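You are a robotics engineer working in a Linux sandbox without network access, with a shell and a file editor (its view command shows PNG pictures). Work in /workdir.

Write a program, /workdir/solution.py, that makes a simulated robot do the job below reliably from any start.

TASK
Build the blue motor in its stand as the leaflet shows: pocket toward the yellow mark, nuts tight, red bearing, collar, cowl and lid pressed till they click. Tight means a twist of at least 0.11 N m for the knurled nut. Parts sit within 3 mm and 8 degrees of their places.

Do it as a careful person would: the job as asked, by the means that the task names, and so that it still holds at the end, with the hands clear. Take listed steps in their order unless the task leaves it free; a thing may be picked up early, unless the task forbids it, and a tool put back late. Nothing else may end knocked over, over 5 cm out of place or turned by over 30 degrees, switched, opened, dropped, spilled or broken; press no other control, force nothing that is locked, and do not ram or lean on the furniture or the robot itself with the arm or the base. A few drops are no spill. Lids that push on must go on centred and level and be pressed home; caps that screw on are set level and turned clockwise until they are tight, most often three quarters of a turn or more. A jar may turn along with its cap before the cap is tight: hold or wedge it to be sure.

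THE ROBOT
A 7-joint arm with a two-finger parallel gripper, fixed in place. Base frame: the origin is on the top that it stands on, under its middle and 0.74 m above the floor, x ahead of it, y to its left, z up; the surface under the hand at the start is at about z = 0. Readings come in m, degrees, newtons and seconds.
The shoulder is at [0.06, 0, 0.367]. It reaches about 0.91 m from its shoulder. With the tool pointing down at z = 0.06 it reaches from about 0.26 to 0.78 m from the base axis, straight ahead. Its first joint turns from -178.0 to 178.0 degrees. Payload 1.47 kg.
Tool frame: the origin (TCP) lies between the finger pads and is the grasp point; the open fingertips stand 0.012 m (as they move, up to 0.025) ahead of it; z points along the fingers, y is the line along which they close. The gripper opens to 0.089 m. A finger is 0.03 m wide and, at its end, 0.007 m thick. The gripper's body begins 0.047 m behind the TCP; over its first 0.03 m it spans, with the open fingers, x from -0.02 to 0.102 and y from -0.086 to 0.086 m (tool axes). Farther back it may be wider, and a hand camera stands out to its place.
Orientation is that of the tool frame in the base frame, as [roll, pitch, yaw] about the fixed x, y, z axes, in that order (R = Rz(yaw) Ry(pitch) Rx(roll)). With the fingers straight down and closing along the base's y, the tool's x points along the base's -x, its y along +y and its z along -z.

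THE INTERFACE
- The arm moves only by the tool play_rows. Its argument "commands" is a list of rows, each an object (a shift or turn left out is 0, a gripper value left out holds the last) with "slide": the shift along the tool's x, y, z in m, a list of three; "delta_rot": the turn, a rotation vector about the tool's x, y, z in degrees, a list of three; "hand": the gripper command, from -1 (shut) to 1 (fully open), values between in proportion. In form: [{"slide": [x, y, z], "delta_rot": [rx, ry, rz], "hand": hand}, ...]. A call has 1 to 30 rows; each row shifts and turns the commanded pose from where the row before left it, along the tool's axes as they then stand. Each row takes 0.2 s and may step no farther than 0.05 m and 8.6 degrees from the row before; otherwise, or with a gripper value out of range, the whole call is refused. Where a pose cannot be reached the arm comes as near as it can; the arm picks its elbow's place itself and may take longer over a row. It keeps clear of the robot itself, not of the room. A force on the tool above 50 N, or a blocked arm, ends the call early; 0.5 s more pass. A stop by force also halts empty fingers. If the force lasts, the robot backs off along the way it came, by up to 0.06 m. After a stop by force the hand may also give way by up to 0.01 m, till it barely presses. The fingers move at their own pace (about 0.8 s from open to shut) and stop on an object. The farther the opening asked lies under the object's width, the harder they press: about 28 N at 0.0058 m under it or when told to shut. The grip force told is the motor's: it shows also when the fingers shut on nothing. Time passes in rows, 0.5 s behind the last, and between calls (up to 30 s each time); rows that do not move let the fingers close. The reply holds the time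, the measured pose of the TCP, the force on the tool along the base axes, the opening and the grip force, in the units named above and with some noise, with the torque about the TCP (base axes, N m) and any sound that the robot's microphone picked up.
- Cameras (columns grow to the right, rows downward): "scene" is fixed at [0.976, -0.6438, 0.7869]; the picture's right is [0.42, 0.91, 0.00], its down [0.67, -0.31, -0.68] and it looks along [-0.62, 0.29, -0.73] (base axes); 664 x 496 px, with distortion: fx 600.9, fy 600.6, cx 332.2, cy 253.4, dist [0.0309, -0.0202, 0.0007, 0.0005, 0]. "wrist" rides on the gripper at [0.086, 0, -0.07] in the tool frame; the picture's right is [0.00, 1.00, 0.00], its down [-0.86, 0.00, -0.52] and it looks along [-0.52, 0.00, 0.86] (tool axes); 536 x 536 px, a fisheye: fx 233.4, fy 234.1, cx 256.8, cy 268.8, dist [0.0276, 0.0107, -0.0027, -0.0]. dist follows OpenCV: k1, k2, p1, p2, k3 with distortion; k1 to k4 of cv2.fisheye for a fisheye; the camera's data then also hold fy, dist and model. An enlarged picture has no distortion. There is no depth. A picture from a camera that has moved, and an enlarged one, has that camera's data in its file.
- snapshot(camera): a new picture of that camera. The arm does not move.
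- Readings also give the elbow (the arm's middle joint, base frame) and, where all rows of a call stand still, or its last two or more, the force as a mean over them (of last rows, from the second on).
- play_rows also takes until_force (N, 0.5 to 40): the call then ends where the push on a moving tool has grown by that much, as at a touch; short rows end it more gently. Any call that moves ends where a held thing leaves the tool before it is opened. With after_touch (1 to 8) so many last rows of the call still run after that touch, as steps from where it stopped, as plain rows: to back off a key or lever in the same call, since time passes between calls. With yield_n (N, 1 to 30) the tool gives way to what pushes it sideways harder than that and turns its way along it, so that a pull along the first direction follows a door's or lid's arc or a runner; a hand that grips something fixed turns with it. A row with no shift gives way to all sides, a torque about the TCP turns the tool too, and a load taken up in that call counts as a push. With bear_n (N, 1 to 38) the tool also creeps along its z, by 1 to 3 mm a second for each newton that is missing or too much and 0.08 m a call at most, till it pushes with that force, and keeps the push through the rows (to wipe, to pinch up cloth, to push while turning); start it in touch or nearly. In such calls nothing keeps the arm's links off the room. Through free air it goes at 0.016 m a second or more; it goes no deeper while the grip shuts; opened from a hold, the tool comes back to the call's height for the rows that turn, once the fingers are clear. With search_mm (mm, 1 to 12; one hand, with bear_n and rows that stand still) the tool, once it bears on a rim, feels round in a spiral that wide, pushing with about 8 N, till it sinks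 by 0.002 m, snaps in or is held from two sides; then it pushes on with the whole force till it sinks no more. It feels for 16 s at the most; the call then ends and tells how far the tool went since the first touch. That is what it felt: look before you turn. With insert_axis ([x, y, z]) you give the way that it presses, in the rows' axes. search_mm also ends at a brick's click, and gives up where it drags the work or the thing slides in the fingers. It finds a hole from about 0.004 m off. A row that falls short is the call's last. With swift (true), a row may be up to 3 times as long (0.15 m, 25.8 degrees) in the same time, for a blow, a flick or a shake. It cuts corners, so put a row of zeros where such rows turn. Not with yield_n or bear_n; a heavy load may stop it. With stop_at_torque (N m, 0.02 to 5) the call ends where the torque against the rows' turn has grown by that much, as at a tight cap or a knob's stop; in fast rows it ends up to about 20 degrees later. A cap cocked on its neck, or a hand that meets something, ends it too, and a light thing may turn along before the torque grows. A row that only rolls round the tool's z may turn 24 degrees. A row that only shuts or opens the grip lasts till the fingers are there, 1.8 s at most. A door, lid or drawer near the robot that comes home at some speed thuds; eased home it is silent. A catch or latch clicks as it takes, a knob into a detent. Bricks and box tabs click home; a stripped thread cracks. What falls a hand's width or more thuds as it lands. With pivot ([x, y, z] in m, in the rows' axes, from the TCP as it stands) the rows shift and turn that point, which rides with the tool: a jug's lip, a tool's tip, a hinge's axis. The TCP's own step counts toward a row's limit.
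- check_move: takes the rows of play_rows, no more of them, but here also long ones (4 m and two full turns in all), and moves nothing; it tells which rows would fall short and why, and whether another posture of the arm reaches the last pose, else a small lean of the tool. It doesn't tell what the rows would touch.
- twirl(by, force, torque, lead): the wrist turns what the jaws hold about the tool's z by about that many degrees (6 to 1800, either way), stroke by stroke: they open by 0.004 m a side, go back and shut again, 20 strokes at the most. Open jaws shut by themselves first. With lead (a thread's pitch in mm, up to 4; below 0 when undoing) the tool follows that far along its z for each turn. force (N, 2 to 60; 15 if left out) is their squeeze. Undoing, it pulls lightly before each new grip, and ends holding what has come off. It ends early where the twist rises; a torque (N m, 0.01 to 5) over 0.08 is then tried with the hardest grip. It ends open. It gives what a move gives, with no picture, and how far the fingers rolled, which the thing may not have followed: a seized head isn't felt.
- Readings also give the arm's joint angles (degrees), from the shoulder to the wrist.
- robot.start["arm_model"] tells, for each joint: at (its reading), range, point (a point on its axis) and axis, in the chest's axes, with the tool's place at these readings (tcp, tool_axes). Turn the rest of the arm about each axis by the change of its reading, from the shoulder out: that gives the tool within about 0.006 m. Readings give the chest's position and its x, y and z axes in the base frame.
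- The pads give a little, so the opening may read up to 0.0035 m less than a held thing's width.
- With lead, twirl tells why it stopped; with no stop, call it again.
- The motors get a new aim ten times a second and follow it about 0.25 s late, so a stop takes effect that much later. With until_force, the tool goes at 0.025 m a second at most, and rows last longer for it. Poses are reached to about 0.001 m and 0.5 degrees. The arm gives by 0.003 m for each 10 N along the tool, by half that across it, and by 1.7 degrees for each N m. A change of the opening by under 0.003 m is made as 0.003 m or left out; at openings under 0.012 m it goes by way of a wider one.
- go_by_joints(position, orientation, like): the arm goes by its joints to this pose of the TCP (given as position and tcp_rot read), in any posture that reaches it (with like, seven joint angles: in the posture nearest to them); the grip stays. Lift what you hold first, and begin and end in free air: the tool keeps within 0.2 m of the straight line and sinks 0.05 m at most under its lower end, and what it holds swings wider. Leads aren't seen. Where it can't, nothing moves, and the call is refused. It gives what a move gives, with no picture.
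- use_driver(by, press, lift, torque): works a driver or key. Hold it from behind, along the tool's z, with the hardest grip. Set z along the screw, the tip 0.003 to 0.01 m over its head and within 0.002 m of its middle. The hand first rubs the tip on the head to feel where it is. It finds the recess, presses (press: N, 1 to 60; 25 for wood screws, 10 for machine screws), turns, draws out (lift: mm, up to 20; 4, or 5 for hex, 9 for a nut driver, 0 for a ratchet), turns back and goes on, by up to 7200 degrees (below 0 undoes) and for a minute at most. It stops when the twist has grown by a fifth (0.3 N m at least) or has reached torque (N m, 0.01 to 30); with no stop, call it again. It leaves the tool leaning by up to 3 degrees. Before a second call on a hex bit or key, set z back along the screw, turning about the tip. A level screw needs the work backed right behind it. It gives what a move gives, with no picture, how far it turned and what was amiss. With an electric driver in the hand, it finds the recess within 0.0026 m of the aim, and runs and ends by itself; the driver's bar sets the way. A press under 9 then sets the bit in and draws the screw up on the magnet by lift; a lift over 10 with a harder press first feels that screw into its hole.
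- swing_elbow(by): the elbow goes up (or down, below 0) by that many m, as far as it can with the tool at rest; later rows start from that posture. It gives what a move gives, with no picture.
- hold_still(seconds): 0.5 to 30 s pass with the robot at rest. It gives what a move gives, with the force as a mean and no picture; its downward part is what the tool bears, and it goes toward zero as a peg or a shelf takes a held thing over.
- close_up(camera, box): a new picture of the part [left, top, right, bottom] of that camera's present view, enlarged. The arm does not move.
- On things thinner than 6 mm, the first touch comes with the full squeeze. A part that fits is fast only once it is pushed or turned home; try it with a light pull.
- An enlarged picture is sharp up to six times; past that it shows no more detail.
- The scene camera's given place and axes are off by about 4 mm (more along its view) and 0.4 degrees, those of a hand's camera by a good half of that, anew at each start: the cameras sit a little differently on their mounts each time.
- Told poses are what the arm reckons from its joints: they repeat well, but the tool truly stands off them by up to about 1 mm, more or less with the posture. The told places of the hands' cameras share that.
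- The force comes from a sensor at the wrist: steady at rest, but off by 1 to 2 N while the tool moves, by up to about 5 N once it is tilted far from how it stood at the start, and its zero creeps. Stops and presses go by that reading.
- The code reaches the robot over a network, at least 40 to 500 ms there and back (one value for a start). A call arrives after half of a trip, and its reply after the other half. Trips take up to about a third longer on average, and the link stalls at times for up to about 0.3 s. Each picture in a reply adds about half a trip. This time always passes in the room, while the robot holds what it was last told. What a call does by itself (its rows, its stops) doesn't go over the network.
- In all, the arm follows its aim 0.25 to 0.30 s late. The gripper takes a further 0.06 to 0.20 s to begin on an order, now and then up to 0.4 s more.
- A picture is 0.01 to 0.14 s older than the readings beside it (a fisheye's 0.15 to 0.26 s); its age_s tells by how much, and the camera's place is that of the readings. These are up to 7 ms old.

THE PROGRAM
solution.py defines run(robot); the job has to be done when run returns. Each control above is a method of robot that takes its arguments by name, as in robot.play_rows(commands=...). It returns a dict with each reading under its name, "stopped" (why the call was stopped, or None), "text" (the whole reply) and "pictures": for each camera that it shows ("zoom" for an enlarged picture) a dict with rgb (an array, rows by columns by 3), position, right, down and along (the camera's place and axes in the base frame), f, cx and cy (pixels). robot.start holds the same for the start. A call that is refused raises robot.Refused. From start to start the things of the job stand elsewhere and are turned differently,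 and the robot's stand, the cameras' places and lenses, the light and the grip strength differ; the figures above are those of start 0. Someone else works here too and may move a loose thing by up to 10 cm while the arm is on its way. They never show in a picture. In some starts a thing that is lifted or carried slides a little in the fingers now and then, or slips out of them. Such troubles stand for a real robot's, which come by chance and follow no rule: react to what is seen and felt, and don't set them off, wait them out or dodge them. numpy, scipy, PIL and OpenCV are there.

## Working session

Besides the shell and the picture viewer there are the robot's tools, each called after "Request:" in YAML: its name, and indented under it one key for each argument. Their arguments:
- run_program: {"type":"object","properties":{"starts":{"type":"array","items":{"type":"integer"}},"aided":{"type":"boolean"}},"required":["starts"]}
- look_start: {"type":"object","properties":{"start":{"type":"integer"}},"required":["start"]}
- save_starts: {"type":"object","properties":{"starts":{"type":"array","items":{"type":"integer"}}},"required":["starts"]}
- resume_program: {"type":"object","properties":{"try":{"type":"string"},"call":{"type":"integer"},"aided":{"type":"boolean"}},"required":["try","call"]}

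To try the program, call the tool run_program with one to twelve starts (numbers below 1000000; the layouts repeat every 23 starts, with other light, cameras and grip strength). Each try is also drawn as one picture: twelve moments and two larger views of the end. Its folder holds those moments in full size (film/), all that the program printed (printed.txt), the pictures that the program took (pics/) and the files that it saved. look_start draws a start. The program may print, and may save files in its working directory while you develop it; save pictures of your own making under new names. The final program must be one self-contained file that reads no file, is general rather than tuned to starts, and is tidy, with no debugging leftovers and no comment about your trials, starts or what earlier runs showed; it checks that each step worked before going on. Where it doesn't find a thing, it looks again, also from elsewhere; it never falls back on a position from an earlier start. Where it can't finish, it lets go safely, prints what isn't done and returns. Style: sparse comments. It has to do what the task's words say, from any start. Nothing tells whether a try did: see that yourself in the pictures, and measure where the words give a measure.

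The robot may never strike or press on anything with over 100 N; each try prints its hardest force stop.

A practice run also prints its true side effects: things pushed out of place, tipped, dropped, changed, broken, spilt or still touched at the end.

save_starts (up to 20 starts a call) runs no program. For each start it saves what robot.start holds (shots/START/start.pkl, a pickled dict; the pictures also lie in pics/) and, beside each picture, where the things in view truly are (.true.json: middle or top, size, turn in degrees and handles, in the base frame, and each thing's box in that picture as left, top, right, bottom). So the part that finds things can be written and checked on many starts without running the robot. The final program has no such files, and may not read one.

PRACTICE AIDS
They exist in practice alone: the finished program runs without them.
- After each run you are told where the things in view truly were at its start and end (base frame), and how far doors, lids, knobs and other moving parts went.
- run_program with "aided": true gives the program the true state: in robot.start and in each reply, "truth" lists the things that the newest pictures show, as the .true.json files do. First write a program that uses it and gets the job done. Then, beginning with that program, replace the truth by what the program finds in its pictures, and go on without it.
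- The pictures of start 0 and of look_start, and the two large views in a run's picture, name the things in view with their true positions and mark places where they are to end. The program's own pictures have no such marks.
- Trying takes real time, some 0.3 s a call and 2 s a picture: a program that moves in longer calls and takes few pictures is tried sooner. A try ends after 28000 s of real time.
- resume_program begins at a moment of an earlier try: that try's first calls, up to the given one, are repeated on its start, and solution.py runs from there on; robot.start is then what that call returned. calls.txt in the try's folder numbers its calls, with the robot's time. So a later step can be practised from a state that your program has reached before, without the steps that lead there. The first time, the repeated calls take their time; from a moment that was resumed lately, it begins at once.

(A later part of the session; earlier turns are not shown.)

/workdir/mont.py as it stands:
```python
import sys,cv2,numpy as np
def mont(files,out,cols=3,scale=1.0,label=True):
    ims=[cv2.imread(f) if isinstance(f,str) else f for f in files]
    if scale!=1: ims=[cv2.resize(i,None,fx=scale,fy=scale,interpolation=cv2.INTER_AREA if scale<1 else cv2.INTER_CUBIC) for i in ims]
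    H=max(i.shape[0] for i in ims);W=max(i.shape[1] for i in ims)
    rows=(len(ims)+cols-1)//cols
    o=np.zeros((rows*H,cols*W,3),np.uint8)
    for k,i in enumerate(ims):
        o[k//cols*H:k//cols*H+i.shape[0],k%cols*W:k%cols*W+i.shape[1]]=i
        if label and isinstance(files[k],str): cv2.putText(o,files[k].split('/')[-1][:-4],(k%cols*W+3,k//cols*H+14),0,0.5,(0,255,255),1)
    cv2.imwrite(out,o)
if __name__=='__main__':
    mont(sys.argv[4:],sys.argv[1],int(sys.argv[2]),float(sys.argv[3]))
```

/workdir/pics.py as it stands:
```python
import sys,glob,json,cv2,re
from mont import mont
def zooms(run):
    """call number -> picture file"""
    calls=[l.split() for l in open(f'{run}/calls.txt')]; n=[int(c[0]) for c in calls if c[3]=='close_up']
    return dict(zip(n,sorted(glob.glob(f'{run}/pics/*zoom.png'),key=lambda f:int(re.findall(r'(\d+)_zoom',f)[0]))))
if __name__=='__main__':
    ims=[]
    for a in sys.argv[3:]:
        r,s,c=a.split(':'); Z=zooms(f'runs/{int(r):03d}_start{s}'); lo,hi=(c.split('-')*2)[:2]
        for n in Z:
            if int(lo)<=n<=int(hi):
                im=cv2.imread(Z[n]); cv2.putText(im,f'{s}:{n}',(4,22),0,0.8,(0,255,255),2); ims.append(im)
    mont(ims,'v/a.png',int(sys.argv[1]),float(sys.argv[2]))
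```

View /workdir/runs/086_start1080/film.png

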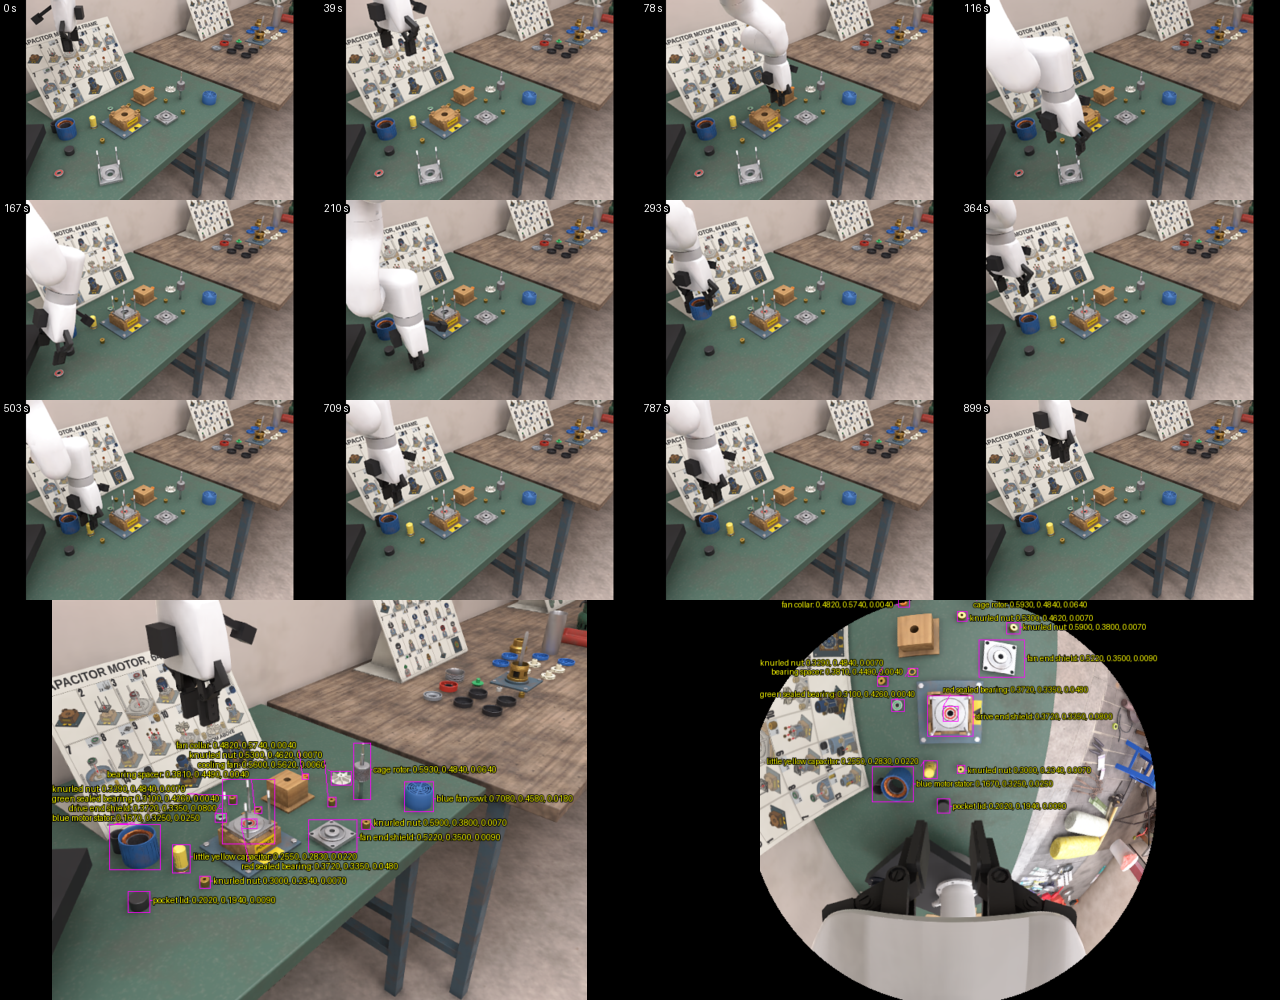

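```bash
cd /workdir && python3 pics.py 4 0.6 86:1080:208-208 86:1080:217-217 86:1080:232-232 86:1080:241-241 86:1080:245-245 86:1080:251-251 86:1080:261-261 86:1080:279-280 86:1080:292-292 86:1080:319-319 86:1080:655-655; sed -n '217,282p' runs/086_start1080/calls.txt | awk '{printf "%s:%s:%s ", $1,$2,substr($4,1,5)}'; echo; cmp solution.py runs/086_start1080/solution.py && echo "solution.py is the tested build"
```

```text
217:282.6:close 218:283.6:play_ 219:287.8:play_ 220:289.5:play_ 221:290.6:hold_ 222:290.8:check 223:292.7:play_ 224:294.7:play_ 225:297.3:play_ 226:298.1:play_ 227:301.4:play_ 228:302.4:play_ 229:303.9:play_ 230:305.5:play_ 231:306.6:hold_ 232:306.6:close 233:307.3:close 234:308.6:snaps 235:309.4:check 236:311.0:play_ 237:313.0:play_ 238:314.2:play_ 239:315.3:play_ 240:316.4:hold_ 241:316.4:close 242:318.8:play_ 243:320.6:play_ 244:321.7:hold_ 245:321.8:close 246:322.5:close 247:324.0:snaps 248:326.4:play_ 249:327.6:play_ 250:328.7:hold_ 251:328.8:close 252:329.4:close 253:330.6:snaps 254:331.5:check 255:332.9:play_ 256:334.4:play_ 257:335.2:play_ 258:336.4:play_ 259:337.2:play_ 260:338.3:hold_ 261:338.4:close 262:339.3:play_ 263:340.1:play_ 264:344.3:play_ 265:346.1:play_ 266:347.2:hold_ 267:347.4:check 268:349.1:play_ 269:350.7:play_ 270:353.0:play_ 271:355.6:play_ 272:356.5:play_ 273:359.7:play_ 274:360.8:play_ 275:362.2:play_ 276:363.9:play_ 277:365.0:swing 278:366.1:hold_ 279:366.2:close 280:366.8:close 281:368.1:snaps 282:374.9:play_ 
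solution.py is the tested build
```

View /workdir/v/a.png

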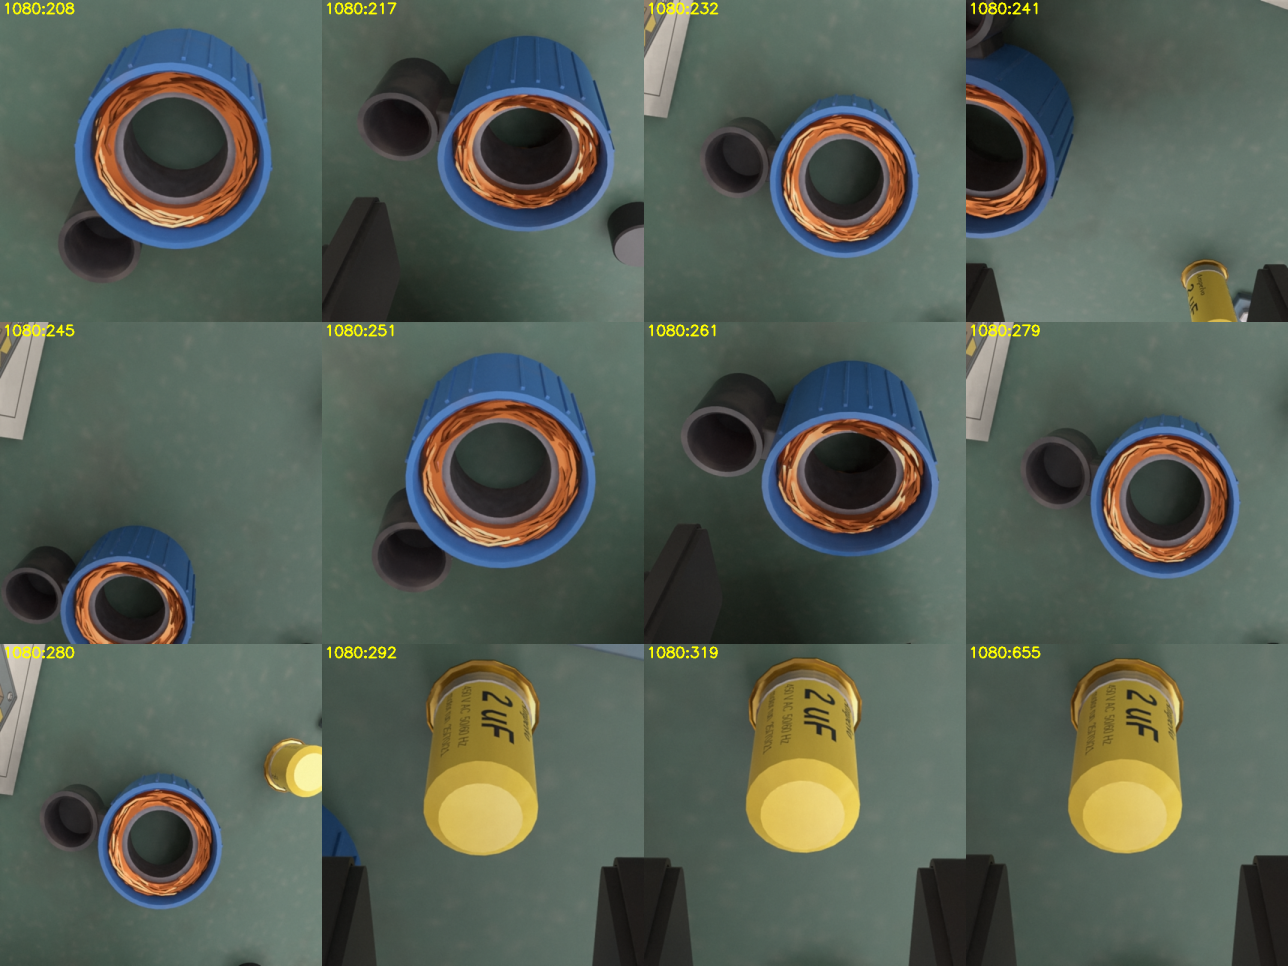

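```bash
cd /workdir && python3 -c "import ast;ast.parse(open('solution.py').read());print('parses')" && wc -l solution.py && ls -l solution.py && grep -nE "open\(|pickle|truth|imwrite|\.save\(" solution.py | head
```

```text
parses
1906 solution.py
-rw-r--r-- 1 agent agent 92096 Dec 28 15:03 solution.py
```

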